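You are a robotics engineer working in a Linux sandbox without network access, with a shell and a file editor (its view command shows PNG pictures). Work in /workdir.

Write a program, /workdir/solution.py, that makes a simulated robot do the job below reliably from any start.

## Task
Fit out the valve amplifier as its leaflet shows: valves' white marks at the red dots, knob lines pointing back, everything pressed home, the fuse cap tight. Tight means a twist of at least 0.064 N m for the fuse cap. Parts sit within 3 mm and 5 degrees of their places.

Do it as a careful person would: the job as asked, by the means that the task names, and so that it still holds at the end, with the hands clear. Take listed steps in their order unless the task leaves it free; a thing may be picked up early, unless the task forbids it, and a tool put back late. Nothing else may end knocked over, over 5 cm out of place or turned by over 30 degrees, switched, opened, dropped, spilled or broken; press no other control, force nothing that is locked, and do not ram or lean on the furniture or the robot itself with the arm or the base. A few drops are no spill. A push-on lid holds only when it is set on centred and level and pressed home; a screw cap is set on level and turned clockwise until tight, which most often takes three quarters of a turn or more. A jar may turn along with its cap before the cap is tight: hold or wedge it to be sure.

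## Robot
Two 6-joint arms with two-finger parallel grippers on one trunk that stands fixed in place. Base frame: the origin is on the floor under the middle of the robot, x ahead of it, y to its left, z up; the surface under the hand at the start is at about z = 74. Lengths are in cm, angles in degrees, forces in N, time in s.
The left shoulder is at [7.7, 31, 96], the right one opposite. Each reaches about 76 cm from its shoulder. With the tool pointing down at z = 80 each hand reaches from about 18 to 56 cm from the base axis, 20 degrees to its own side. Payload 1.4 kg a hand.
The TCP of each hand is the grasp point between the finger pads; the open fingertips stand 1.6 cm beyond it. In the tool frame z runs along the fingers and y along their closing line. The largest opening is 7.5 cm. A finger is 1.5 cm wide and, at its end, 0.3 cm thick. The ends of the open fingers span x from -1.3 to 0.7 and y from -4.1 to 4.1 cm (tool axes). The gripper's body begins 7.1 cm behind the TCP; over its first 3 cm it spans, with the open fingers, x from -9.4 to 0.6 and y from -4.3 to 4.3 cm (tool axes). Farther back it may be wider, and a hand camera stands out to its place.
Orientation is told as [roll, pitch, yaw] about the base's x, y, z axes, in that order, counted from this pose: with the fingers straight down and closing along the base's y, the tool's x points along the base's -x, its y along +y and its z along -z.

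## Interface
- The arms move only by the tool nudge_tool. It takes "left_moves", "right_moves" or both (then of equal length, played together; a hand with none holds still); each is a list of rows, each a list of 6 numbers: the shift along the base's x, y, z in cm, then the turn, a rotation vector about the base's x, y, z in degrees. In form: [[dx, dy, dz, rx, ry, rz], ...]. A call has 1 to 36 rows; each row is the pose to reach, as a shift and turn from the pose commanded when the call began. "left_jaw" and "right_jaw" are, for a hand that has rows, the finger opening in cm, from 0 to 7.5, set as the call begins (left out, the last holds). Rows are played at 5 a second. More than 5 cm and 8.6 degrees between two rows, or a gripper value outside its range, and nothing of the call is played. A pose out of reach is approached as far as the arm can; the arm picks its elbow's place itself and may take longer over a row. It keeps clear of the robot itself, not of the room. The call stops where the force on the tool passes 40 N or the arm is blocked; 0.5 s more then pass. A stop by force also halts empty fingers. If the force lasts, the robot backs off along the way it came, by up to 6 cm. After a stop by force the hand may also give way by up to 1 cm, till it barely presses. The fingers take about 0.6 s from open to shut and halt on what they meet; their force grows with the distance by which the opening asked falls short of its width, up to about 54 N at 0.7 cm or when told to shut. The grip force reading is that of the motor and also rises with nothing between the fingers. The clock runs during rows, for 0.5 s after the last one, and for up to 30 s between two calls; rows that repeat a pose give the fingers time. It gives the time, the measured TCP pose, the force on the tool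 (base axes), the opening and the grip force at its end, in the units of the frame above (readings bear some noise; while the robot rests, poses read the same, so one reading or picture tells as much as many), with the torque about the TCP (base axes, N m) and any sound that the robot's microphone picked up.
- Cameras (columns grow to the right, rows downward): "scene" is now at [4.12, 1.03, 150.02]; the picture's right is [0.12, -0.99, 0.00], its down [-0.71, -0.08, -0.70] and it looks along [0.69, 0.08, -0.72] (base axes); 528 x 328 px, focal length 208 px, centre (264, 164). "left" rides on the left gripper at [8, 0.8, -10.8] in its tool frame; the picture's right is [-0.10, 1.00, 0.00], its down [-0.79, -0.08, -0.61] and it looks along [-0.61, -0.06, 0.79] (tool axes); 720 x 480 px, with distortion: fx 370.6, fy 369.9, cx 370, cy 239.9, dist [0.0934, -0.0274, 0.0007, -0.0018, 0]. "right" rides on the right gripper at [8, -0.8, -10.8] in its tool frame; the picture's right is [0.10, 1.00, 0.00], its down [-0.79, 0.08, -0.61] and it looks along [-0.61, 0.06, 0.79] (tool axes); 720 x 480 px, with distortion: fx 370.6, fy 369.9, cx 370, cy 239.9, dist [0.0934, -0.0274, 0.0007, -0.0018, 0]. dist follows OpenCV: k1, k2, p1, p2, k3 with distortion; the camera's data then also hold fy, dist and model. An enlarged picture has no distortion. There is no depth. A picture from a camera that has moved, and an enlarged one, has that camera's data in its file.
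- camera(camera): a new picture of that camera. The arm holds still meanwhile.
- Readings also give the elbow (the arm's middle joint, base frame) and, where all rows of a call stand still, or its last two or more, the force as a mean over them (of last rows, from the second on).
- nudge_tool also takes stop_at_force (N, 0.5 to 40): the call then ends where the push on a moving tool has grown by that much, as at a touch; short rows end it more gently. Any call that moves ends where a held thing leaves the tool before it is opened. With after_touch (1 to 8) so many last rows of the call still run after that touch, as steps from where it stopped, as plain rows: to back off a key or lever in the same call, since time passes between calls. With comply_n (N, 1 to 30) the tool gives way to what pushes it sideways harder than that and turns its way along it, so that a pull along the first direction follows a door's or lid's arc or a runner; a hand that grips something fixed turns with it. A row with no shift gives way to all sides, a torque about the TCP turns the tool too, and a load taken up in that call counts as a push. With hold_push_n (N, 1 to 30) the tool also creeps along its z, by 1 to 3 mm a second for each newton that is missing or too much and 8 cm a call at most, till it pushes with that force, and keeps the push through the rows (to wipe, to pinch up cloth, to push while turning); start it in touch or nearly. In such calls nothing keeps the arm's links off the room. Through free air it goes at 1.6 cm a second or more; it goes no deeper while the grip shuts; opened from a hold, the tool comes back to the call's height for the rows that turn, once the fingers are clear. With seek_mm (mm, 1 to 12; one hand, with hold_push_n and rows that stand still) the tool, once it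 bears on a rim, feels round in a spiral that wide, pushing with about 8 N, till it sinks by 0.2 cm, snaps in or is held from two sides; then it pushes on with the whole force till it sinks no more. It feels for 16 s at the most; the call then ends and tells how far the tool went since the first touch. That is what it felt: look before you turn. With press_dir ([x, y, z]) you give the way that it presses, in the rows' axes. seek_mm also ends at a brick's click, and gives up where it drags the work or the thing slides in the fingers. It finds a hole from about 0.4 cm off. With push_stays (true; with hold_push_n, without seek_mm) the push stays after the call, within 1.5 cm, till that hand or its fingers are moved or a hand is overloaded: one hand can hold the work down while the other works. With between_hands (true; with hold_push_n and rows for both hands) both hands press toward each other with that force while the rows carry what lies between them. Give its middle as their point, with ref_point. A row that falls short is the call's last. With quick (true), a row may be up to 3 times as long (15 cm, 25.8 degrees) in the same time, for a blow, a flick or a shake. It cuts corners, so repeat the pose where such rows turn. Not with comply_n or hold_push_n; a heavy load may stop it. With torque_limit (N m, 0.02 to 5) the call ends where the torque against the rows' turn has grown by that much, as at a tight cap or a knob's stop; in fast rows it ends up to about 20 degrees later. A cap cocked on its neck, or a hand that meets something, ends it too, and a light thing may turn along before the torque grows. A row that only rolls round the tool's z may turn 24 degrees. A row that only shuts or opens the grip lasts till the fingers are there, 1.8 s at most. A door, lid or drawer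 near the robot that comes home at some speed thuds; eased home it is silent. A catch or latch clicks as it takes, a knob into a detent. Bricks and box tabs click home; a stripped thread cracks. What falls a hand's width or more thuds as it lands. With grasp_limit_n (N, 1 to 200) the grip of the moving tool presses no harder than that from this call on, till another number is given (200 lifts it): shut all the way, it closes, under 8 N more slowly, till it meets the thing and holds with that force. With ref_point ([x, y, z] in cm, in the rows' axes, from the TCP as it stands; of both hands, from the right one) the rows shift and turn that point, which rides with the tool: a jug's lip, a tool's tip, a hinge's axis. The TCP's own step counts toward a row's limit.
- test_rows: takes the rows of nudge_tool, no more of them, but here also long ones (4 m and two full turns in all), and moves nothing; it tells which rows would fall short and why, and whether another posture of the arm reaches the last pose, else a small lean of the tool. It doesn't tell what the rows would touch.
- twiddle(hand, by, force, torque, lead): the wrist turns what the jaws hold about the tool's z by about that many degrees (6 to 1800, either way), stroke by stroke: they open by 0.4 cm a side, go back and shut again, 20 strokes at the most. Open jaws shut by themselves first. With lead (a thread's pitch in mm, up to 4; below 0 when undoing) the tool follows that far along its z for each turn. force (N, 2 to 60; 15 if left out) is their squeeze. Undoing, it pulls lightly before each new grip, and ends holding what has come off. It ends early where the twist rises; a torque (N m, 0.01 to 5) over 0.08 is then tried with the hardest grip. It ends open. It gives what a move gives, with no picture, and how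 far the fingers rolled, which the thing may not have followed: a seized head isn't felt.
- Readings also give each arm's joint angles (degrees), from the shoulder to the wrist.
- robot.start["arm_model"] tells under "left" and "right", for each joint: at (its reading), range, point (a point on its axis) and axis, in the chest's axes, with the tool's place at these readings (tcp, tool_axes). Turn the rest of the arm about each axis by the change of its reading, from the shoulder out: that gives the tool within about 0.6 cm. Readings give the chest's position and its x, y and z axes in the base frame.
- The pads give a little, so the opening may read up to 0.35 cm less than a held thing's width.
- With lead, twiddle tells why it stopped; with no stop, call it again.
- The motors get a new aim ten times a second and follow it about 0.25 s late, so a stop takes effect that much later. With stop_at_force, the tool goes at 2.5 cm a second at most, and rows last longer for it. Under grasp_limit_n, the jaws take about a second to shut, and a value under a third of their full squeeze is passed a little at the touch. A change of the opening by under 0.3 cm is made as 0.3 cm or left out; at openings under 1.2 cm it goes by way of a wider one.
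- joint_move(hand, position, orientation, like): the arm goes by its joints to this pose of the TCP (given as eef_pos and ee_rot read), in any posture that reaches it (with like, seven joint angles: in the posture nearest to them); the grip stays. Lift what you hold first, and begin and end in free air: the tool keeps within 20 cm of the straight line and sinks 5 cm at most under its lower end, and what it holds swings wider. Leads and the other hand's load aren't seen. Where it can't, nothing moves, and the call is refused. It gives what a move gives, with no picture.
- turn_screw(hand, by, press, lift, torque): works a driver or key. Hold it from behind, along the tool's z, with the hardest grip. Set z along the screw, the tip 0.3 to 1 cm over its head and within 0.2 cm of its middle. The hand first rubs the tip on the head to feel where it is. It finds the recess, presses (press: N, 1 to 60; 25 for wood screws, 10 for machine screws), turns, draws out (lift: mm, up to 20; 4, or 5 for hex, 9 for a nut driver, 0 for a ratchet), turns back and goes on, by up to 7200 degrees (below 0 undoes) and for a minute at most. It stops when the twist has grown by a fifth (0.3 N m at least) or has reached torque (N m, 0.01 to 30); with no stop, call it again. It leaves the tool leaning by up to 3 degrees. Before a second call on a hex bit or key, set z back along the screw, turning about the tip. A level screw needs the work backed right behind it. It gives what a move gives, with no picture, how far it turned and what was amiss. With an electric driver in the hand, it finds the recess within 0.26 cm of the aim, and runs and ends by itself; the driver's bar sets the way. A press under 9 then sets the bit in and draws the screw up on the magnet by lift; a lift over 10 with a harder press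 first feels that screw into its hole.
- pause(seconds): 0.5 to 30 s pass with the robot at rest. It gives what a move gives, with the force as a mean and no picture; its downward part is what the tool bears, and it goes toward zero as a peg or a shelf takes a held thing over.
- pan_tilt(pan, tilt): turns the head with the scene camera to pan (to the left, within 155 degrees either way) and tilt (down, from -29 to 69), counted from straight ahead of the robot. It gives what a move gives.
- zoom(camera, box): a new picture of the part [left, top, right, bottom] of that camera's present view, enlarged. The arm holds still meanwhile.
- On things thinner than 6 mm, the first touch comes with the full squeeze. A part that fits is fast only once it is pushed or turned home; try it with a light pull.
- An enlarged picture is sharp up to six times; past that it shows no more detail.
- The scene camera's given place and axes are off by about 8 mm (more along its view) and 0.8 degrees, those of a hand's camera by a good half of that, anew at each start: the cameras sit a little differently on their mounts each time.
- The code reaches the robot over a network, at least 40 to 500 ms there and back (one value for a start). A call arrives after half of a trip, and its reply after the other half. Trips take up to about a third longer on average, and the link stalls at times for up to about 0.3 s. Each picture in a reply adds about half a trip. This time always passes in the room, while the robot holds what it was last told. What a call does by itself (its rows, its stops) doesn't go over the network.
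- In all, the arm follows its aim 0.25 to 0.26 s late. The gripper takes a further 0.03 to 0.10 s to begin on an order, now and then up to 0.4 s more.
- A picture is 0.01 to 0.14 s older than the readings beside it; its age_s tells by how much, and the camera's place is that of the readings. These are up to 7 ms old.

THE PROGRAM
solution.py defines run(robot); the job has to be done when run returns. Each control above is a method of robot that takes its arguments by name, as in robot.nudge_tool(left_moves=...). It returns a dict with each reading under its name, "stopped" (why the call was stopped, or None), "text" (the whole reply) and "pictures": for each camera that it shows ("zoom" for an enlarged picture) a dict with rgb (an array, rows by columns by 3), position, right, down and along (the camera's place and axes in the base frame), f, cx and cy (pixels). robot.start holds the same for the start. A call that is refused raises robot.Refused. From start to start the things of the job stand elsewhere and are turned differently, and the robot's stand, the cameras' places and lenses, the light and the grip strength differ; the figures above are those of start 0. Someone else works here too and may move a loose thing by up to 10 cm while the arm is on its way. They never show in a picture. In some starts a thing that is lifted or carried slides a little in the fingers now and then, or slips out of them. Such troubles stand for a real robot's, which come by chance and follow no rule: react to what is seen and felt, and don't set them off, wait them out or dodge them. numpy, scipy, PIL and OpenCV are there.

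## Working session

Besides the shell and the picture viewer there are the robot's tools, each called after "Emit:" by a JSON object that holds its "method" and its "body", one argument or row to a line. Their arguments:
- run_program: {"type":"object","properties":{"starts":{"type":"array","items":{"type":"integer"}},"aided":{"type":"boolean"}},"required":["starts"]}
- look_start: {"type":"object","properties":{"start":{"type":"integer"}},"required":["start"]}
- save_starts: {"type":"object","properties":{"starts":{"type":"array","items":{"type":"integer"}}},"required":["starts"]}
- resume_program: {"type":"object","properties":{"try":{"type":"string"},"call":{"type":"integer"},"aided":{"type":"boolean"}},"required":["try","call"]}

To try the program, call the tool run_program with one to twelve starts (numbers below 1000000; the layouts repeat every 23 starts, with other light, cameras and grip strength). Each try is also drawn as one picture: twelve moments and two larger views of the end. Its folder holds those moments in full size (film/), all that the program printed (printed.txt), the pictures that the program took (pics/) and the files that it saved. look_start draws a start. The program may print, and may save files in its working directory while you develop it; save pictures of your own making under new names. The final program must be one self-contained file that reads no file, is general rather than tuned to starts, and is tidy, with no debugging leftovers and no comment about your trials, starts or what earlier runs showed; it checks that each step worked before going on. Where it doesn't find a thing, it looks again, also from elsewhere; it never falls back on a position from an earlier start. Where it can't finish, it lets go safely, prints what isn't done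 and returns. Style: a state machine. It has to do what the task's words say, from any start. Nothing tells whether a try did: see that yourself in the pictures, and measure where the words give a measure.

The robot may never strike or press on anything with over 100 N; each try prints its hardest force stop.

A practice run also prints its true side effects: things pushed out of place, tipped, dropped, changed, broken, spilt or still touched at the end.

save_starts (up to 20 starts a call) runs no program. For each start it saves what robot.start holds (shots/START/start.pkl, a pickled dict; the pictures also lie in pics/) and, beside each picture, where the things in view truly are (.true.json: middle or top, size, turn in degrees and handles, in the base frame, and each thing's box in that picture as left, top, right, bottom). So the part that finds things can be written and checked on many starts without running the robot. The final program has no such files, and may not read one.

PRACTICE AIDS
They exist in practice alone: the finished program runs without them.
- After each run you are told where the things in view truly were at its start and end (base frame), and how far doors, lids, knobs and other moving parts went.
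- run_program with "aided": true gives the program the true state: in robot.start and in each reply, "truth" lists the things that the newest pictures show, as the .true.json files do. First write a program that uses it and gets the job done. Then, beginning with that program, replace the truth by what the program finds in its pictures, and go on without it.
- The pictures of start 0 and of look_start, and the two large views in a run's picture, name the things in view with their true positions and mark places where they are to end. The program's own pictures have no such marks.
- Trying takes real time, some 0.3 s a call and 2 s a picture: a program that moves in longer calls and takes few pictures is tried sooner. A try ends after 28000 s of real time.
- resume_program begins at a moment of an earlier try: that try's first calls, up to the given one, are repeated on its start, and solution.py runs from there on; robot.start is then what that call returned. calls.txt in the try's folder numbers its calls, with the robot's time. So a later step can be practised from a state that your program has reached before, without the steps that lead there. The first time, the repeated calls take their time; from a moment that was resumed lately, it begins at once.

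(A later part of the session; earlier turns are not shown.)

Emit:
{"method": "resume_program", "body": {
  "try": "022_start0",
  "call": 273,
  "aided": true
}}

```text
start 0: the program ran to its end; ended at 893 s after 287 calls; force stops 0; side effects: none; picture: runs/024_start0/film.png
truly, at the start (base frame, cm): small driver valve middle [44.7, -25.1, 79.0], turned -37.0 degrees; black output valve middle [43.7, -18.0, 79.9], turned -52.0 degrees; black output valve middle [51.8, -24.2, 79.9], turned -122.0 degrees; red rectifier valve middle [50.8, -17.0, 79.6], turned -102.0 degrees; valve shield middle [62.6, 26.3, 78.8], turned -112.0 degrees; fuse cap middle [41.5, 24.3, 75.1], turned -111.0 degrees; large knob middle [36.9, 15.9, 74.9], turned -51.0 degrees; small knob middle [57.2, -35.2, 74.9], turned -96.0 degrees; black key middle [48.2, 34.0, 75.3], turned -89.0 degrees; white high c key middle [50.7, 44.4, 74.8], turned -91.0 degrees; white d key middle [50.7, 49.8, 74.8], turned -92.0 degrees; white f key middle [50.7, 39.0, 74.8], turned -91.0 degrees; white a key middle [50.7, 55.2, 74.8], turned -92.0 degrees; black key middle [60.0, 34.0, 75.3], turned -88.0 degrees; fuse block middle [54.7, 24.8, 74.8], turned -90.0 degrees; valve block middle [47.8, -21.1, 75.0], turned -82.0 degrees
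truly, at the end (base frame, cm): black output valve middle [53.8, -1.1, 84.9], turned -90.0 degrees; black output valve middle [53.8, 4.7, 84.9], turned -90.0 degrees; red rectifier valve middle [53.8, -6.9, 84.6], turned -90.0 degrees; valve shield middle [53.8, 10.8, 84.0], turned -116.0 degrees; fuse cap middle [48.0, -6.5, 81.6], turned -110.0 degrees; large knob middle [36.9, 15.9, 74.9], turned -51.0 degrees; small knob middle [53.2, 7.5, 80.1], turned -45.0 degrees; valve amplifier middle [54.0, 2.0, 79.7], turned -90.0 degrees; fuse block middle [54.8, 24.9, 74.8], turned -90.0 degrees; black key middle [48.2, 34.0, 75.3], turned -89.0 degrees; valve block middle [47.5, -21.2, 75.0], turned -83.0 degrees; black key middle [60.0, 34.0, 75.3], turned -88.0 degrees; white f key middle [50.7, 39.0, 74.8], turned -91.0 degrees; white d key middle [50.7, 49.8, 74.8], turned -92.0 degrees; white high c key middle [50.7, 44.4, 74.8], turned -91.0 degrees; white a key middle [50.7, 55.2, 74.8], turned -92.0 degrees
~~~~~~^^^^^^^^^^^^^^^^^^^^^^^^^^^^^^^^^^^^^^^^^^^^^^^^^^^^^^^^^^^^^^^^^^^^^^
  File "solution.py", line 909, in settle
    self.glide([q + np.where(moves, gap + ahead, 0.8 * trail)])
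    ~~~~~~~~~~^^^^^^^^^^^^^^^^^^^^^^^^^^^^^^^^^^^^^^^^^^^^^^^^^
  File "solution.py", line 863, in glide
    self.play(poses, **options)
    ~~~~~~~~~^^^^^^^^^^^^^^^^^^
  File "solution.py", line 847, in play
    raise Trouble(f"the {self.side} arm stopped: {stopped}")
<run_path>.Trouble: the right arm stopped: stopped in row 2 (right hand): the held thing left the tool; the commanded pose is now the measured one
```

```bash
cd /workdir && grep -A3 "\] screw\|\] set_on\|\] reach fuse" runs/024_start0/log.txt | grep -v "^--" | sed -e 's/tr=\[[^]]* \([-0-9.]\+\) *\]/q6=\1/' -e 's/dtool=\[[^]]*\]//' | cut -c1-150; echo; sed -n '/approach small knob/,$p' runs/024_start0/log.txt | sed -e 's/tr=\[[^]]*\]//' | cut -c1-200
```

```text
[275] reach fuse cap t=442 cpu=3 ('left', 35, 0, -20, 1.3)
   #276 nudge6 t=446 p=[39.36 25.26 77.76] q6=0.4 Fz=2 Mz=-0.05 o=3.42/0.1 T(41.5, 24.3, 75.1)/-21/0 
   #277 nudge1 t=447 p=[39.82 25.02 78.  ] q6=0.29 Fz=-2 Mz=-0.06 o=3.42/0.2 T(41.5, 24.3, 75.1)/-21/0 
   #278 nudge1 t=448 p=[39.46 25.09 77.84] q6=0.34 Fz=1 Mz=-0.01 o=3.42/0.1 T(41.5, 24.3, 75.1)/-21/0 
[301] set_on fuse cap t=481 cpu=6 
   #302 nudge5 t=483 off=[-0.02  0.1   0.22  0.5   1.2  -0.25] q6=0.07 Fz=3 Mz=0.01 o=1.87/32.5 T(48.0, -6.5, 81.9)/-20/0 
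  #303 height 0.30 read 0.22 at 3.0 N T(48.0, -6.5, 81.9)/-20/0
[303] screw fuse cap t=483 cpu=7 
   #304 nudge4 t=486 off=[  0.03   0.13   0.28   0.48   0.91 -11.51] q6=-0.55 Fz=1 Mz=0.05 o=1.87/32.3 T(48.0, -6.5, 81.9)/-32/0 
   #305 nudge4 t=487 off=[  0.01   0.04   0.3    0.51   0.92 -23.55] q6=-0.33 Fz=3 Mz=0.04 o=1.87/32.2 T(48.0, -6.5, 81.9)/-45/0 
   #306 nudge4 t=489 off=[ -0.04   0.     0.27   0.42   1.19 -35.38] q6=-0.34 Fz=5 Mz=0.02 o=1.87/32.5 T(48.0, -6.5, 81.9)/-56/0 
[315] screw fuse cap t=504 cpu=7 
   #316 nudge7 t=506 off=[ -0.04  -0.02   0.33  -0.08   0.1  -23.21] q6=-0.44 Fz=3 Mz=0.02 o=1.87/37.1 T(48.0, -6.5, 81.9)/-80/0 
   #317 nudge7 t=508 off=[ -0.07  -0.08   0.31  -0.29   0.22 -46.55] q6=-0.56 Fz=2 Mz=0.05 o=1.87/36.3 T(48.0, -6.5, 81.9)/257/0 
   #318 nudge7 t=510 off=[ -0.17  -0.06   0.23  -0.41   0.18 -69.87] q6=-0.63 Fz=3 Mz=0.07 o=1.87/36.8 T(48.0, -6.5, 81.9)/234/0 
[326] screw fuse cap t=524 cpu=7 
   #327 nudge7 t=526 off=[ -0.     0.05   0.31  -0.06  -0.14 -23.26] q6=-0.28 Fz=3 Mz=0.04 o=1.87/35.7 T(48.0, -6.5, 81.9)/211/0 
   #328 nudge7 t=529 off=[ -0.01  -0.02   0.31  -0.19   0.06 -46.62] q6=-0.36 Fz=2 Mz=0.01 o=1.87/36.0 T(48.0, -6.5, 81.9)/187/0 
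   #329 nudge7 t=531 off=[ -0.08  -0.1    0.26  -0.2    0.08 -69.88] q6=-0.52 Fz=3 Mz=0.05 o=1.87/36.1 T(48.0, -6.5, 81.8)/164/0 
[340] screw fuse cap t=548 cpu=7 
   #341 nudge7 t=550 off=[  0.02   0.01   0.3   -0.1   -0.01 -23.03] q6=-0.54 Fz=1 Mz=0.06 o=1.84/37.0 T(48.0, -6.5, 81.8)/141/0 
   #342 nudge7 t=552 off=[  0.01  -0.03   0.26  -0.32  -0.08 -46.36] q6=-0.62 Fz=2 Mz=0.07 o=1.84/36.5 T(48.0, -6.5, 81.8)/117/0 
   #343 nudge7 t=555 off=[ -0.1   -0.08   0.18  -0.63  -0.24 -69.54] q6=-0.94 Fz=3 Mz=0.08 o=1.84/35.9 T(48.0, -6.5, 81.8)/94/0 
[352] screw fuse cap t=569 cpu=8 
   #353 nudge7 t=571 off=[  0.03   0.04   0.24   0.03  -0.02 -22.91] q6=-0.61 Fz=3 Mz=0.05 o=1.87/32.4 T(48.0, -6.5, 81.8)/67/0 
   #354 nudge7 t=574 off=[  0.    -0.01   0.26  -0.43   0.04 -46.31] q6=-0.69 Fz=1 Mz=0.05 o=1.87/32.6 T(48.0, -6.5, 81.8)/44/0 
   #355 nudge7 t=576 off=[ -0.08  -0.11   0.18  -0.51  -0.07 -69.78] q6=-0.7 Fz=4 Mz=0.06 o=1.87/31.8 T(48.0, -6.5, 81.8)/20/0 
[366] screw fuse cap t=593 cpu=8 
   #367 nudge7 t=595 off=[  0.07   0.03   0.25  -0.22   0.   -23.12] q6=-0.41 Fz=3 Mz=0.03 o=1.84/36.2 T(48.0, -6.5, 81.8)/-3/0 
   #368 nudge7 t=597 off=[  0.04  -0.03   0.24  -0.32   0.15 -46.19] q6=-0.77 Fz=1 Mz=0.05 o=1.84/35.5 T(48.0, -6.5, 81.8)/-27/0 
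   #369 nudge7 t=600 off=[ -0.04  -0.12   0.14  -0.7   -0.07 -69.74] q6=-0.77 Fz=2 Mz=0.03 o=1.84/36.1 T(48.0, -6.5, 81.8)/-50/0 
[380] screw fuse cap t=616 cpu=8 
   #381 nudge7 t=618 off=[  0.03   0.05   0.18  -0.21   0.2  -22.88] q6=-0.69 Fz=2 Mz=0.03 o=1.84/32.3 T(48.0, -6.5, 81.7)/-73/1 
   #382 nudge7 t=620 off=[  0.    -0.04   0.18  -0.37   0.25 -46.21] q6=-0.81 Fz=2 Mz=0.0 o=1.84/32.3 T(48.0, -6.5, 81.7)/264/0 
   #383 nudge7 t=623 off=[ -0.08  -0.07   0.1   -0.7   -0.11 -69.69] q6=-0.8 Fz=1 Mz=0.05 o=1.84/32.2 T(48.0, -6.5, 81.7)/241/0 
[394] screw fuse cap t=639 cpu=8 
   #395 nudge7 t=642 off=[  0.05   0.04   0.17  -0.13  -0.01 -23.01] q6=-0.51 Fz=3 Mz=0.07 o=1.87/32.0 T(48.0, -6.5, 81.7)/217/0 
   #396 nudge7 t=644 off=[ -0.04  -0.1    0.13  -0.24   0.11 -46.38] q6=-0.68 Fz=2 Mz=0.03 o=1.87/32.0 T(48.0, -6.5, 81.7)/194/0 
   #397 nudge7 t=646 off=[ -0.05  -0.09   0.08  -0.51   0.15 -69.81] q6=-0.64 Fz=4 Mz=0.08 o=1.87/32.5 T(48.0, -6.5, 81.7)/170/0 
[408] screw fuse cap t=663 cpu=9 
   #409 nudge7 t=665 off=[ -0.03  -0.01   0.09   0.01  -0.21 -23.34] q6=-0.24 Fz=1 Mz=0.05 o=1.84/35.5 T(48.0, -6.5, 81.7)/145/0 
   #410 nudge7 t=667 off=[ -0.05  -0.05   0.14   0.03  -0.15 -46.71] q6=-0.26 Fz=1 Mz=0.06 o=1.87/36.0 T(48.0, -6.5, 81.7)/122/0 
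   #411 nudge7 t=670 off=[ -0.14  -0.09   0.03  -0.29   0.06 -70.11] q6=-0.37 Fz=2 Mz=0.06 o=1.84/35.8 T(48.0, -6.5, 81.7)/99/0 
[419] screw fuse cap t=682 cpu=9 
   #420 nudge7 t=685 off=[  0.01   0.02   0.11   0.02  -0.12 -23.12] q6=-0.43 Fz=2 Mz=0.04 o=1.84/35.6 T(48.0, -6.5, 81.7)/75/0 
   #421 nudge7 t=687 off=[ -0.02  -0.05   0.11  -0.19  -0.02 -46.54] q6=-0.45 Fz=1 Mz=0.04 o=1.84/35.9 T(48.0, -6.5, 81.6)/51/0 
   #422 nudge7 t=689 off=[ -0.1   -0.11   0.    -0.44   0.12 -69.78] q6=-0.7 Fz=2 Mz=0.06 o=1.84/35.6 T(48.0, -6.5, 81.6)/28/0 
[432] screw fuse cap t=705 cpu=9 
   #433 nudge7 t=707 off=[ -0.08   0.     0.08  -0.17   0.1  -23.24] q6=-0.43 Fz=2 Mz=0.09 o=1.87/32.3 T(48.0, -6.5, 81.6)/2/0 
   #434 nudge7 t=709 off=[ -0.15  -0.05   0.09  -0.52   0.29 -45.78] q6=-1.36 Fz=2 Mz=0.22 o=1.87/32.9 T(48.0, -6.5, 81.6)/-20/0 
   #435 nudge7 t=712 off=[ -0.15  -0.19   0.04  -0.97   0.16 -68.19] q6=-2.43 Fz=3 Mz=0.42 o=1.84/32.0 T(48.0, -6.5, 81.6)/-20/0 
[445] screw fuse cap t=727 cpu=9 
   #446 nudge7 t=729 off=[  0.29  -0.05   0.04  -0.3   -0.65 -21.38] q6=-2.06 Fz=2 Mz=0.31 o=1.87/32.1 T(48.0, -6.5, 81.6)/-20/0 
   #447 nudge7 t=732 off=[  0.47  -0.34   0.1   -0.73  -1.07 -45.12] q6=-1.72 Fz=1 Mz=0.28 o=1.84/31.7 T(48.0, -6.5, 81.6)/-20/0 
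   #448 nudge7 t=734 off=[  0.06  -0.27  -0.02  -0.9   -0.5  -68.45] q6=-2.07 Fz=2 Mz=0.34 o=1.84/32.5 T(48.0, -6.5, 81.6)/-20/0 
[456] screw fuse cap t=747 cpu=10 
   #457 nudge7 t=749 off=[  0.29  -0.06   0.05  -1.09  -0.56 -20.29] q6=-3.31 Fz=1 Mz=0.7 o=1.87/54.1 T(48.0, -6.5, 81.6)/-21/0 
   #458 nudge7 t=752 off=[  0.15  -0.18   0.06  -1.21  -0.36 -43.65] q6=-3.37 Fz=2 Mz=0.57 o=1.84/54.1 T(48.0, -6.5, 81.6)/-21/0 
   #459 nudge7 t=754 off=[  0.03  -0.36  -0.02  -1.26  -0.14 -67.57] q6=-3.09 Fz=2 Mz=0.48 o=1.84/54.4 T(48.0, -6.5, 81.6)/-20/0 
[470] screw fuse cap t=770 cpu=10 
   #471 nudge7 t=773 off=[  0.18  -0.01   0.03  -0.5   -0.65 -21.3 ] q6=-2.22 Fz=2 Mz=0.34 o=1.84/53.6 T(48.0, -6.5, 81.6)/-20/0 
   #472 nudge7 t=775 off=[  0.19  -0.17   0.06  -0.71  -0.12 -44.17] q6=-2.74 Fz=1 Mz=0.37 o=1.84/54.5 T(48.0, -6.5, 81.6)/-20/0 
   #473 nudge7 t=777 off=[ -0.02  -0.17  -0.03  -0.75   0.12 -67.95] q6=-2.49 Fz=3 Mz=0.41 o=1.84/53.8 T(48.0, -6.5, 81.6)/-20/0 

[478] approach small knob t=784 cpu=10 
   #479 nudge0 t=792 p=[ 26.21 -45.69  97.45]  Fz=-0 Mz=-0.03 o=3.56/0.1 T(57.2, -35.2, 74.9)/-6/0 
   #480 nudge13 t=796 p=[ 52.1  -35.96  80.76]  Fz=2 Mz=0.0 o=3.28/0.0 T(57.2, -35.2, 74.9)/-6/0 
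  #481 sight small knob 0.75/137 dtool=[-0.17 -0.02 -0.22 -0.1   0.42 -0.02] at=[ 56.14 -35.17  74.01] -4 d=[-1.06  0.03  0.01  1.98] T(57.2, -35.2, 74.9)/-6/0  0.8s
[481] reach small knob t=796 cpu=13 ('right', 35, 10, 10, 1.3)
   #482 nudge5 t=799 p=[ 53.47 -35.57  76.43]  Fz=1 Mz=-0.02 o=3.28/0.1 T(57.2, -35.2, 74.9)/-6/0 
   #483 nudge1 t=800 p=[ 53.57 -35.28  76.59]  Fz=-1 Mz=0.0 o=3.28/0.0 T(57.2, -35.2, 74.9)/-6/0 
   #484 nudge1 t=801 p=[ 53.85 -35.53  77.19]  Fz=-2 Mz=0.02 o=3.28/0.1 T(57.2, -35.2, 74.9)/-6/0 
   #485 nudge1 t=802 p=[ 53.99 -35.41  77.2 ]  Fz=-0 Mz=0.0 o=3.28/0.1 T(57.2, -35.2, 74.9)/-6/0 
  #486 sight small knob 0.80/137 dtool=[-0.02 -0.    0.   -0.02  0.05  0.  ] at=[ 56.18 -35.19  74.01] -5 d=[ 0.04 -0.02 -0.   -0.53] T(57.2, -35.2, 74.9)/-6/0  0.1s
   #487 nudge3 t=804 p=[ 54.38 -35.6   75.28]  Fz=7 Mz=0.1 o=3.28/0.2 T(57.2, -35.2, 74.9)/-6/0 
   #488 nudge1 t=805 p=[ 55.29 -35.42  75.41]  Fz=2 Mz=0.0 o=3.28/0.1 T(57.2, -35.2, 74.9)/-6/0 
   #489 nudge1 t=806 p=[ 55.14 -35.39  75.36]  Fz=1 Mz=-0.07 o=3.28/0.3 T(57.2, -35.2, 74.9)/-6/0 
   #490 nudge1 t=808 p=[ 55.2  -35.28  75.46]  Fz=-0 Mz=0.03 o=3.28/0.0 T(57.2, -35.2, 74.9)/-6/0 
   #491 nudge1 t=809 p=[ 55.2  -35.12  75.47]  Fz=-2 Mz=0.02 o=3.28/0.3 T(57.2, -35.2, 74.9)/-6/0 
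   #492 nudge1 t=810 p=[ 55.28 -35.49  75.57]  Fz=-1 Mz=-0.04 o=3.28/0.0 T(57.2, -35.2, 74.9)/-6/0 
  #493 sight small knob 0.76/137 dtool=[-0.03  0.04  0.01 -0.01  0.08  0.04] at=[ 56.26 -35.28  74.  ] -5 d=[ 0.08 -0.09 -0.   -0.17] T(57.2, -35.2, 74.9)/-6/0  0.1s
   #494 nudge1 t=812 p=[ 55.36 -35.28  75.66]  Fz=-1 Mz=-0.02 o=3.28/0.1 T(57.2, -35.2, 74.9)/-6/0 
   #495 nudge1 t=813 p=[ 55.45 -35.47  75.69]  Fz=0 Mz=0.02 o=3.28/0.1 T(57.2, -35.2, 74.9)/-6/0 
   #496 nudge1 t=814 p=[ 55.81 -35.5   75.93]  Fz=1 Mz=-0.02 o=3.28/0.0 T(57.2, -35.2, 74.9)/-6/0 
   #497 nudge1 t=815 p=[ 55.43 -35.48  75.47]  Fz=-1 Mz=0.07 o=3.28/0.1 T(57.2, -35.2, 74.9)/-6/0 
   #498 nudge1 t=816 p=[ 55.14 -35.36  75.45]  Fz=-1 Mz=0.03 o=3.28/0.2 T(57.2, -35.2, 74.9)/-6/0 
[498] grasp small knob t=816 cpu=14 
   #499 nudge8 t=819 p=[ 55.02 -35.36  75.45]  Fz=-0 Mz=-0.03 o=1.91/31.9 T(57.1, -35.3, 75.0)/-5/1 
[499] lift small knob t=819 cpu=14 
   #500 nudge4 t=820 off=[  7.93 -43.61  -5.31  -0.53   1.93  -4.02]  Fz=1 Mz=0.03 o=1.91/32.0 T(56.8, -35.4, 75.2)/-4/3 
   #501 nudge5 t=822 off=[  7.65 -43.75  -1.89  -0.71   2.45  -3.87]  Fz=-2 Mz=0.02 o=1.91/32.1 T(56.4, -35.4, 78.5)/-4/3 
[501] carry small knob t=822 cpu=14 
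   #502 nudge21 t=829 off=[-1.   -0.15  3.37 -0.98  2.98  0.85]  Fz=0 Mz=-0.06 o=1.87/31.5 T(47.6, 8.3, 83.5)/2/5 
  #503 sight amplifier 0.91/152 dtool=[-0.03  0.08 -0.03  0.14  0.16  0.29]  off=[-1.04 -0.05  3.34 -0.85  3.13  1.15] 0.1s
  #504 held small knob 0.90/89 dtool=[0. 0. 0. 0. 0. 0.] dheld=[ 0.17 -0.01 -0.1   0.12  0.08 -0.57] off=[-0.87 -0.06  3.23 -0.75  3.21  0.58] 0.1s
[504] align small knob t=829 cpu=16 
   #505 nudge3 t=832 off=[-0.47  0.28  1.83 -0.5   1.72  1.11]  Fz=2 Mz=0.01 o=1.87/31.0 T(48.1, 8.5, 82.1)/2/3 
   #506 nudge1 t=833 off=[-0.19  0.01  1.34 -1.34  0.89 -0.04]  Fz=4 Mz=0.04 o=1.87/31.0 T(48.3, 8.3, 81.7)/1/6 
   #507 nudge1 t=834 off=[ 0.04 -0.02  1.47 -1.23  0.41 -0.54]  Fz=2 Mz=0.03 o=1.87/30.8 T(48.5, 8.3, 81.8)/1/6 
   #508 nudge1 t=835 off=[-0.09  0.15  1.44 -0.95  1.09  0.53]  Fz=-0 Mz=-0.04 o=1.87/31.4 T(48.4, 8.4, 81.8)/2/6 
  #509 sight amplifier 0.93/145 dtool=[ 0.04 -0.03  0.01  0.01  0.04 -0.08]  off=[-0.05  0.12  1.45 -0.94  1.13  0.45] 0.1s
  #510 held small knob 0.90/91 dtool=[0. 0. 0. 0. 0. 0.] dheld=[ 0.01 -0.   -0.01 -1.04  3.24  0.27] off=[-0.04  0.11  1.44 -1.99  4.37  0.71] 0.1s
   #511 nudge1 t=837 off=[-0.05  0.25  1.51  0.89  0.35  0.08]  Fz=0 Mz=0.06 o=1.87/31.0 T(48.4, 8.3, 81.7)/1/2 
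   #512 nudge1 t=838 off=[-0.    0.    1.44  0.04  0.17  0.23]  Fz=1 Mz=0.01 o=1.87/31.2 T(48.5, 8.1, 81.7)/1/2 
   #513 nudge1 t=840 off=[ 0.05 -0.07  1.44 -0.1   0.04  0.11]  Fz=-1 Mz=0.03 o=1.87/31.0 T(48.5, 8.1, 81.8)/1/2 
  #514 sight amplifier 0.85/147 dtool=[ 0.11 -0.13 -0.03 -0.05 -0.01 -0.21]  off=[ 0.16 -0.21  1.41 -0.15  0.03 -0.1 ] 0.1s
   #515 nudge1 t=841 off=[0.03 0.09 1.44 0.55 0.6  0.59]  Fz=0 Mz=-0.01 o=1.87/30.6 T(48.4, 8.3, 81.7)/2/2 
   #516 nudge1 t=842 off=[-0.45 -0.08  1.33  0.05  1.72  0.9 ]  Fz=-0 Mz=-0.01 o=1.87/30.6 T(48.0, 8.1, 81.6)/2/3 
   #517 nudge1 t=843 off=[-0.24 -0.08  1.39  0.3   1.36  0.42]  Fz=0 Mz=0.01 o=1.87/30.8 T(48.1, 8.2, 81.7)/2/3 
  #518 sight amplifier 0.88/146 dtool=[-0.02  0.01 -0.02 -0.01  0.06  0.11]  off=[-0.26 -0.07  1.37  0.28  1.41  0.54] 0.1s
   #519 nudge1 t=845 off=[0.18 0.11 1.61 0.83 0.4  0.19]  Fz=0 Mz=0.05 o=1.87/31.2 T(48.5, 8.4, 81.9)/1/2 
   #520 nudge1 t=846 off=[-0.48 -0.04  1.34  0.37  2.15  0.8 ]  Fz=-0 Mz=-0.05 o=1.87/30.3 T(47.9, 8.3, 81.7)/2/3 
   #521 nudge1 t=847 off=[-0.23  0.02  1.44  0.74  1.62  0.69]  Fz=1 Mz=-0.01 o=1.87/30.9 T(48.1, 8.4, 81.8)/2/3 
  #522 sight amplifier 0.90/146 dtool=[-0.07  0.1   0.02  0.1   0.1   0.17]  off=[-0.31  0.13  1.45  0.83  1.71  0.85] 0.1s
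   #523 nudge1 t=849 off=[0.03 0.08 1.5  0.54 0.72 0.31]  Fz=1 Mz=0.04 o=1.87/30.6 T(48.4, 8.3, 81.9)/1/2 
  #524 sight amplifier 0.90/147 dtool=[ 0.04 -0.05  0.01 -0.05 -0.02 -0.02]  off=[0.06 0.03 1.52 0.49 0.7  0.29] 0.1s
[524] insert small knob t=849 cpu=16 
   #525 nudge6 t=852 off=[0.47 0.18 1.26 0.38 0.46 0.16]  Fz=4 Mz=-0.02 o=1.87/30.3 T(48.8, 8.6, 81.7)/1/2 
   #526 nudge8 t=854 off=[ 0.57  0.28  1.2  -0.03  0.47  0.16]  Fz=6 Mz=-0.04 o=1.87/30.2 T(48.9, 8.7, 81.7)/1/3 
  #527 height 1.35 read 1.20 at 3.0 N T(48.9, 8.7, 81.7)/1/3
   #528 nudge7 t=857 off=[0.58 0.31 1.35 0.21 0.12 0.39]  Fz=1 Mz=0.05 o=1.87/30.6 T(48.9, 8.7, 81.7)/2/3 
[528] align small knob t=857 cpu=17 
   #529 nudge2 t=858 off=[ 0.24  0.32  1.43 -0.23  0.63  0.64]  Fz=1 Mz=-0.01 o=1.87/29.7 T(48.7, 8.5, 81.7)/2/4 
   #530 nudge1 t=859 off=[ 0.05  0.14  1.44 -0.19  1.14 -0.45]  Fz=-1 Mz=0.05 o=1.87/30.2 T(48.6, 8.3, 81.7)/1/4 
   #531 nudge1 t=860 off=[ 0.03 -0.05  1.43 -0.7   1.23 -0.2 ]  Fz=-1 Mz=-0.02 o=1.87/30.2 T(48.5, 8.2, 81.7)/1/5 
   #532 nudge1 t=862 off=[-0.23  0.01  1.42 -0.81  1.72  0.39]  Fz=-1 Mz=0.0 o=1.87/30.2 T(48.3, 8.2, 81.7)/1/5 
  #533 sight amplifier 0.90/146 dtool=[ 0.12 -0.1  -0.03 -0.03 -0.08 -0.19]  off=[-0.11 -0.09  1.39 -0.84  1.64  0.21] 0.1s
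  #534 held small knob 0.92/92 dtool=[0. 0. 0. 0. 0. 0.] dheld=[-0.    0.   -0.01 -0.52  2.18 -0.53] off=[-0.11 -0.09  1.38 -1.37  3.82 -0.33] 0.1s
   #535 nudge1 t=864 off=[-0.36 -0.03  1.25 -0.3   1.58  0.32]  Fz=-1 Mz=0.01 o=1.87/30.7 T(48.0, 8.2, 81.5)/2/3 
   #536 nudge1 t=865 off=[-0.25 -0.1   1.25 -0.48  1.34  0.44]  Fz=0 Mz=-0.04 o=1.87/30.0 T(48.1, 8.2, 81.6)/2/3 
   #537 nudge1 t=866 off=[-0.26 -0.03  1.35 -0.49  1.02  0.38]  Fz=-2 Mz=0.04 o=1.87/29.9 T(48.1, 8.2, 81.6)/2/2 
  #538 sight amplifier 0.88/146 dtool=[-0.   -0.08 -0.1  -0.1   0.16  0.01]  off=[-0.27 -0.11  1.24 -0.59  1.19  0.38] 0.1s
   #539 nudge1 t=868 off=[-0.18 -0.18  1.24 -0.59  1.19  0.18]  Fz=-1 Mz=0.03 o=1.87/30.0 T(48.1, 8.2, 81.6)/2/2 
   #540 nudge1 t=869 off=[-0.22 -0.13  1.24 -0.66  1.17  0.12]  Fz=-1 Mz=0.06 o=1.87/30.1 T(48.1, 8.2, 81.6)/2/2 
   #541 nudge1 t=870 off=[-0.16 -0.16  1.28 -0.57  1.09  0.08]  Fz=-2 Mz=0.04 o=1.87/30.0 T(48.1, 8.2, 81.6)/2/2 
  #542 sight amplifier 0.89/146 dtool=[-0.07  0.07  0.01  0.06  0.09  0.15]  off=[-0.24 -0.09  1.29 -0.51  1.18  0.23] 0.1s
   #543 nudge1 t=872 off=[-0.2  -0.08  1.26 -0.57  1.06  0.17]  Fz=0 Mz=0.01 o=1.87/30.2 T(48.2, 8.2, 81.7)/2/2 
   #544 nudge1 t=873 off=[ 0.03 -0.03  1.61 -0.58  0.44 -0.05]  Fz=-2 Mz=0.03 o=1.87/30.3 T(48.4, 8.2, 82.0)/2/2 
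   #545 nudge1 t=874 off=[-0.03  0.26  1.64  0.34  0.96  0.36]  Fz=-2 Mz=-0.02 o=1.87/29.7 T(48.3, 8.6, 82.0)/2/2 
  #546 sight amplifier 0.87/146 dtool=[-0.05  0.09  0.02  0.08  0.02  0.17]  off=[-0.08  0.35  1.66  0.41  0.97  0.53] 0.1s
   #547 nudge1 t=876 off=[-0.02  0.29  1.75  0.07  0.69  0.32]  Fz=-1 Mz=0.05 o=1.87/30.2 T(48.4, 8.5, 82.2)/2/2 
   #548 nudge1 t=877 off=[ 0.1   0.11  1.8  -0.3   0.59 -0.  ]  Fz=-1 Mz=0.01 o=1.87/30.0 T(48.5, 8.4, 82.2)/2/2 
  #549 sight amplifier 0.89/148 dtool=[ 0.01  0.02  0.07  0.04 -0.08 -0.01]  off=[ 0.12  0.13  1.87 -0.26  0.51 -0.02] 0.1s
[549] insert small knob t=877 cpu=18 
   #550 nudge7 t=880 off=[ 0.33  0.25  1.28 -0.55  0.34 -0.17]  Fz=5 Mz=-0.03 o=1.87/30.5 T(48.7, 8.5, 81.7)/1/2 
   #551 nudge8 t=882 off=[ 0.52  0.31  1.09 -0.92  0.24 -0.09]  Fz=8 Mz=-0.01 o=1.87/30.0 T(48.9, 8.7, 81.6)/2/10 
  #552 height 1.27 read 1.09 at 3.0 N T(48.9, 8.7, 81.6)/2/10
   #553 nudge7 t=885 off=[ 0.55  0.38  1.29 -0.73  0.09 -0.07]  Fz=1 Mz=-0.03 o=1.87/30.1 T(48.9, 8.7, 81.6)/2/10 
[553] align small knob t=885 cpu=18 
   #554 nudge2 t=887 off=[ 0.31  0.47  1.36 -0.21  0.62  0.43]  Fz=0 Mz=-0.02 o=1.87/29.5 T(48.7, 8.7, 81.6)/3/10 
   #555 nudge1 t=888 off=[-0.05  0.13  1.4  -0.29  1.32 -0.21]  Fz=-1 Mz=0.0 o=1.87/29.7 T(48.4, 8.4, 81.7)/2/11 
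   #556 nudge1 t=889 off=[-0.24 -0.07  1.31 -1.09  1.65  0.13]  Fz=-1 Mz=0.0 o=1.87/30.0 T(48.2, 8.2, 81.6)/2/12 
   #557 nudge1 t=890 off=[-0.16 -0.02  1.4  -0.81  1.51 -0.08]  Fz=-1 Mz=0.03 o=1.87/29.9 T(48.2, 8.2, 81.6)/2/12 
  #558 sight amplifier 0.92/146 dtool=[-0.01 -0.05 -0.09 -0.07  0.09 -0.09]  off=[-0.18 -0.07  1.31 -0.88  1.59 -0.17] 0.1s
  #559 held small knob 0.99/92 dtool=[0. 0. 0. 0. 0. 0.] dheld=[-0.05 -0.02 -0.03 -2.4   9.23  0.32] off=[-0.23 -0.1   1.28 -3.26 10.83  0.11] 0.2s
   #560 nudge2 t=893 off=[-0.53 -0.73  2.04 -0.15  0.37 -1.11]  Fz=-0 Mz=-0.02 o=0.0/6.5 T(53.2, 7.5, 80.1)/45/0 stopped in row 2 (right hand): the held thing left the tool; the commanded pose is now 
Traceback (most recent call last):
  File "solution.py", line 1586, in drive
    state=state()
  File "solution.py", line 1410, in align
    arm.settle(shifted(self.seat_pose(gate), HOVER * arc), self.tip(), 0.07, 3, arc)
    ~~~~~~~~~~^^^^^^^^^^^^^^^^^^^^^^^^^^^^^^^^^^^^^^^^^^^^^^^^^^^^^^^^^^^^^^^^^^^^^^
  File "solution.py", line 909, in settle
    self.glide([q + np.where(moves, gap + ahead, 0.8 * trail)])
    ~~~~~~~~~~^^^^^^^^^^^^^^^^^^^^^^^^^^^^^^^^^^^^^^^^^^^^^^^^^
  File "solution.py", line 863, in glide
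    self.play(poses, **options)
    ~~~~~~~~~^^^^^^^^^^^^^^^^^^
  File "solution.py", line 847, in play
    raise Trouble(f"the {self.side} arm stopped: {stopped}")
<run_path>.Trouble: the right arm stopped: stopped in row 2 (right hand): the held thing left the tool; the commanded pose is now the measured one
```

```bash
cd /workdir && sed -n '/approach small knob/,$p' runs/024_start0/log.txt | grep "^   #" | head -32 | cut -c1-130; grep -A1 "approach shield" runs/021_start0/log.txt | cut -c1-150; grep "#5[4-9] " runs/021_start0/log.txt | cut -c1-150;  grep -h "commanded" -r runs/024_start0/printed.txt | head -3; sed -n '478,482p' runs/024_start0/calls.txt
```

```text
   #479 nudge0 t=792 p=[ 26.21 -45.69  97.45] tr=[-0.49 -1.51 -2.1   1.47 -1.47  0.47] Fz=-0 Mz=-0.03 o=3.56/0.1 T(57.2, -35.2, 74
   #480 nudge13 t=796 p=[ 52.1  -35.96  80.76] tr=[ 0.15 -1.54  1.44 -2.36 -0.87  1.5 ] Fz=2 Mz=0.0 o=3.28/0.0 T(57.2, -35.2, 74.9
   #482 nudge5 t=799 p=[ 53.47 -35.57  76.43] tr=[ 0.2  -1.46  1.25 -2.5  -0.98  1.25] Fz=1 Mz=-0.02 o=3.28/0.1 T(57.2, -35.2, 74.
   #483 nudge1 t=800 p=[ 53.57 -35.28  76.59] tr=[ 0.16 -3.32  0.93 -1.86 -0.91  1.49] Fz=-1 Mz=0.0 o=3.28/0.0 T(57.2, -35.2, 74.9
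   #484 nudge1 t=801 p=[ 53.85 -35.53  77.19] tr=[ 0.13 -2.99  0.99 -1.67 -0.41  1.64] Fz=-2 Mz=0.02 o=3.28/0.1 T(57.2, -35.2, 74.
   #485 nudge1 t=802 p=[ 53.99 -35.41  77.2 ] tr=[ 0.06 -2.46  0.77 -1.97 -0.72  1.39] Fz=-0 Mz=0.0 o=3.28/0.1 T(57.2, -35.2, 74.9
   #487 nudge3 t=804 p=[ 54.38 -35.6   75.28] tr=[ 0.45  0.21  0.63 -3.98 -0.24  1.8 ] Fz=7 Mz=0.1 o=3.28/0.2 T(57.2, -35.2, 74.9)
   #488 nudge1 t=805 p=[ 55.29 -35.42  75.41] tr=[ 0.35 -0.46  1.31 -3.26 -1.05  1.59] Fz=2 Mz=0.0 o=3.28/0.1 T(57.2, -35.2, 74.9)
   #489 nudge1 t=806 p=[ 55.14 -35.39  75.36] tr=[ 0.3  -1.41  1.23 -0.44 -1.28  1.38] Fz=1 Mz=-0.07 o=3.28/0.3 T(57.2, -35.2, 74.
   #490 nudge1 t=808 p=[ 55.2  -35.28  75.46] tr=[ 0.18 -2.25  1.12 -0.96 -1.68  1.73] Fz=-0 Mz=0.03 o=3.28/0.0 T(57.2, -35.2, 74.
   #491 nudge1 t=809 p=[ 55.2  -35.12  75.47] tr=[ 0.19 -2.57  0.93 -1.36 -1.28  1.81] Fz=-2 Mz=0.02 o=3.28/0.3 T(57.2, -35.2, 74.
   #492 nudge1 t=810 p=[ 55.28 -35.49  75.57] tr=[ 0.27 -2.59  1.16 -2.09 -0.33  1.39] Fz=-1 Mz=-0.04 o=3.28/0.0 T(57.2, -35.2, 74
   #494 nudge1 t=812 p=[ 55.36 -35.28  75.66] tr=[ 0.11 -2.29  0.9  -2.31 -0.51  1.23] Fz=-1 Mz=-0.02 o=3.28/0.1 T(57.2, -35.2, 74
   #495 nudge1 t=813 p=[ 55.45 -35.47  75.69] tr=[ 0.04 -1.88  0.84 -2.48 -0.41  1.4 ] Fz=0 Mz=0.02 o=3.28/0.1 T(57.2, -35.2, 74.9
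   #496 nudge1 t=814 p=[ 55.81 -35.5   75.93] tr=[ 0.09 -1.58  1.32 -2.44 -0.64  1.34] Fz=1 Mz=-0.02 o=3.28/0.0 T(57.2, -35.2, 74.
   #497 nudge1 t=815 p=[ 55.43 -35.48  75.47] tr=[ 0.18 -2.54  1.66 -2.15 -0.2   1.58] Fz=-1 Mz=0.07 o=3.28/0.1 T(57.2, -35.2, 74.
   #498 nudge1 t=816 p=[ 55.14 -35.36  75.45] tr=[ 0.08 -2.5   1.49 -0.75 -0.64  1.8 ] Fz=-1 Mz=0.03 o=3.28/0.2 T(57.2, -35.2, 74.
   #499 nudge8 t=819 p=[ 55.02 -35.36  75.45] tr=[ 0.12 -2.48  1.67 -1.38 -0.64  1.56] Fz=-0 Mz=-0.03 o=1.91/31.9 T(57.1, -35.3, 7
   #500 nudge4 t=820 off=[  7.93 -43.61  -5.31  -0.53   1.93  -4.02] tr=[ 0.08 -2.23  1.18 -1.75 -0.55  1.19] Fz=1 Mz=0.03 o=1.91/
   #501 nudge5 t=822 off=[  7.65 -43.75  -1.89  -0.71   2.45  -3.87] tr=[ 0.01 -2.69  0.61 -1.25 -0.6   1.56] Fz=-2 Mz=0.02 o=1.91
   #502 nudge21 t=829 off=[-1.   -0.15  3.37 -0.98  2.98  0.85] tr=[-0.1  -1.17  1.38 -2.97  1.67  0.02] Fz=0 Mz=-0.06 o=1.87/31.5
   #505 nudge3 t=832 off=[-0.47  0.28  1.83 -0.5   1.72  1.11] tr=[-0.04 -1.16  1.79 -2.53  1.52  0.19] Fz=2 Mz=0.01 o=1.87/31.0 T
   #506 nudge1 t=833 off=[-0.19  0.01  1.34 -1.34  0.89 -0.04] tr=[-0.12  0.14  1.41 -2.37  1.78  0.39] Fz=4 Mz=0.04 o=1.87/31.0 T
   #507 nudge1 t=834 off=[ 0.04 -0.02  1.47 -1.23  0.41 -0.54] tr=[-0.04 -0.78  1.22 -2.2   1.89  0.35] Fz=2 Mz=0.03 o=1.87/30.8 T
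   #508 nudge1 t=835 off=[-0.09  0.15  1.44 -0.95  1.09  0.53] tr=[ 0.08 -1.4   1.3  -2.34  0.81  0.5 ] Fz=-0 Mz=-0.04 o=1.87/31.4
   #511 nudge1 t=837 off=[-0.05  0.25  1.51  0.89  0.35  0.08] tr=[ 0.21 -2.08  1.62 -1.5   1.77  0.37] Fz=0 Mz=0.06 o=1.87/31.0 T
   #512 nudge1 t=838 off=[-0.    0.    1.44  0.04  0.17  0.23] tr=[ 0.18 -1.77  1.38 -1.49  1.92 -0.05] Fz=1 Mz=0.01 o=1.87/31.2 T
   #513 nudge1 t=840 off=[ 0.05 -0.07  1.44 -0.1   0.04  0.11] tr=[ 0.17 -1.42  1.05 -1.68  1.32  0.29] Fz=-1 Mz=0.03 o=1.87/31.0 
   #515 nudge1 t=841 off=[0.03 0.09 1.44 0.55 0.6  0.59] tr=[ 0.19 -1.98  0.99 -1.81  0.14  0.43] Fz=0 Mz=-0.01 o=1.87/30.6 T(48.4
   #516 nudge1 t=842 off=[-0.45 -0.08  1.33  0.05  1.72  0.9 ] tr=[ 0.09 -2.16  0.86 -1.08  0.93  0.68] Fz=-0 Mz=-0.01 o=1.87/30.6
   #517 nudge1 t=843 off=[-0.24 -0.08  1.39  0.3   1.36  0.42] tr=[ 0.16 -1.78  0.77 -2.03  1.64  0.68] Fz=0 Mz=0.01 o=1.87/30.8 T
   #519 nudge1 t=845 off=[0.18 0.11 1.61 0.83 0.4  0.19] tr=[ 0.17 -1.44  0.71 -1.81  1.72  0.46] Fz=0 Mz=0.05 o=1.87/31.2 T(48.5,
[53] approach shield t=277 cpu=14 
   #54 nudge0 t=285 p=[27.2  44.84 98.84] tr=[-0.03 -0.01  0.01 -0.   -0.   -0.03] Fz=-0 Mz=-0.01 o=7.49/0.1 T(62.6, 26.3, 78.8)/-22/0 
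   #54 nudge0 t=285 p=[27.2  44.84 98.84] tr=[-0.03 -0.01  0.01 -0.   -0.   -0.03] Fz=-0 Mz=-0.01 o=7.49/0.1 T(62.6, 26.3, 78.8)/-22/0 
   #55 nudge16 t=290 p=[39.5   6.23 97.19] tr=[ 0.37  0.76 -1.06 -0.04  0.22  0.49] Fz=-1 Mz=0.0 o=7.49/0.1 T(62.6, 26.3, 78.8)/-22/0 
  #56 sight amplifier 0.88/263 dtool=[-0.43  0.11 -0.08 -2.05  1.21  1.9 ]   1.6s
   #57 nudge5 t=294 p=[46.17  3.44 87.99] tr=[-0.11  0.38 -0.08 -0.61  0.3  -0.37] Fz=-1 Mz=0.01 o=7.49/0.1 T(62.6, 26.3, 78.8)/-22/0 
  #58 sight amplifier 0.95/248 dtool=[-0.2  -0.13 -0.11 -0.08  0.07 -0.18]   1.0s
   #59 nudge13 t=300 p=[57.64 26.83 88.77] tr=[-0.08  0.71 -0.86  0.57 -0.09 -0.31] Fz=-1 Mz=0.04 o=5.4/0.0 T(62.6, 26.3, 78.8)/-22/0 
<run_path>.Trouble: the right arm stopped: stopped in row 2 (right hand): the held thing left the tool; the commanded pose is now the measured one
478 784.0 s camera
479 792.0 s nudge_tool
480 795.6 s nudge_tool
481 795.9 s camera
482 798.9 s nudge_tool
```

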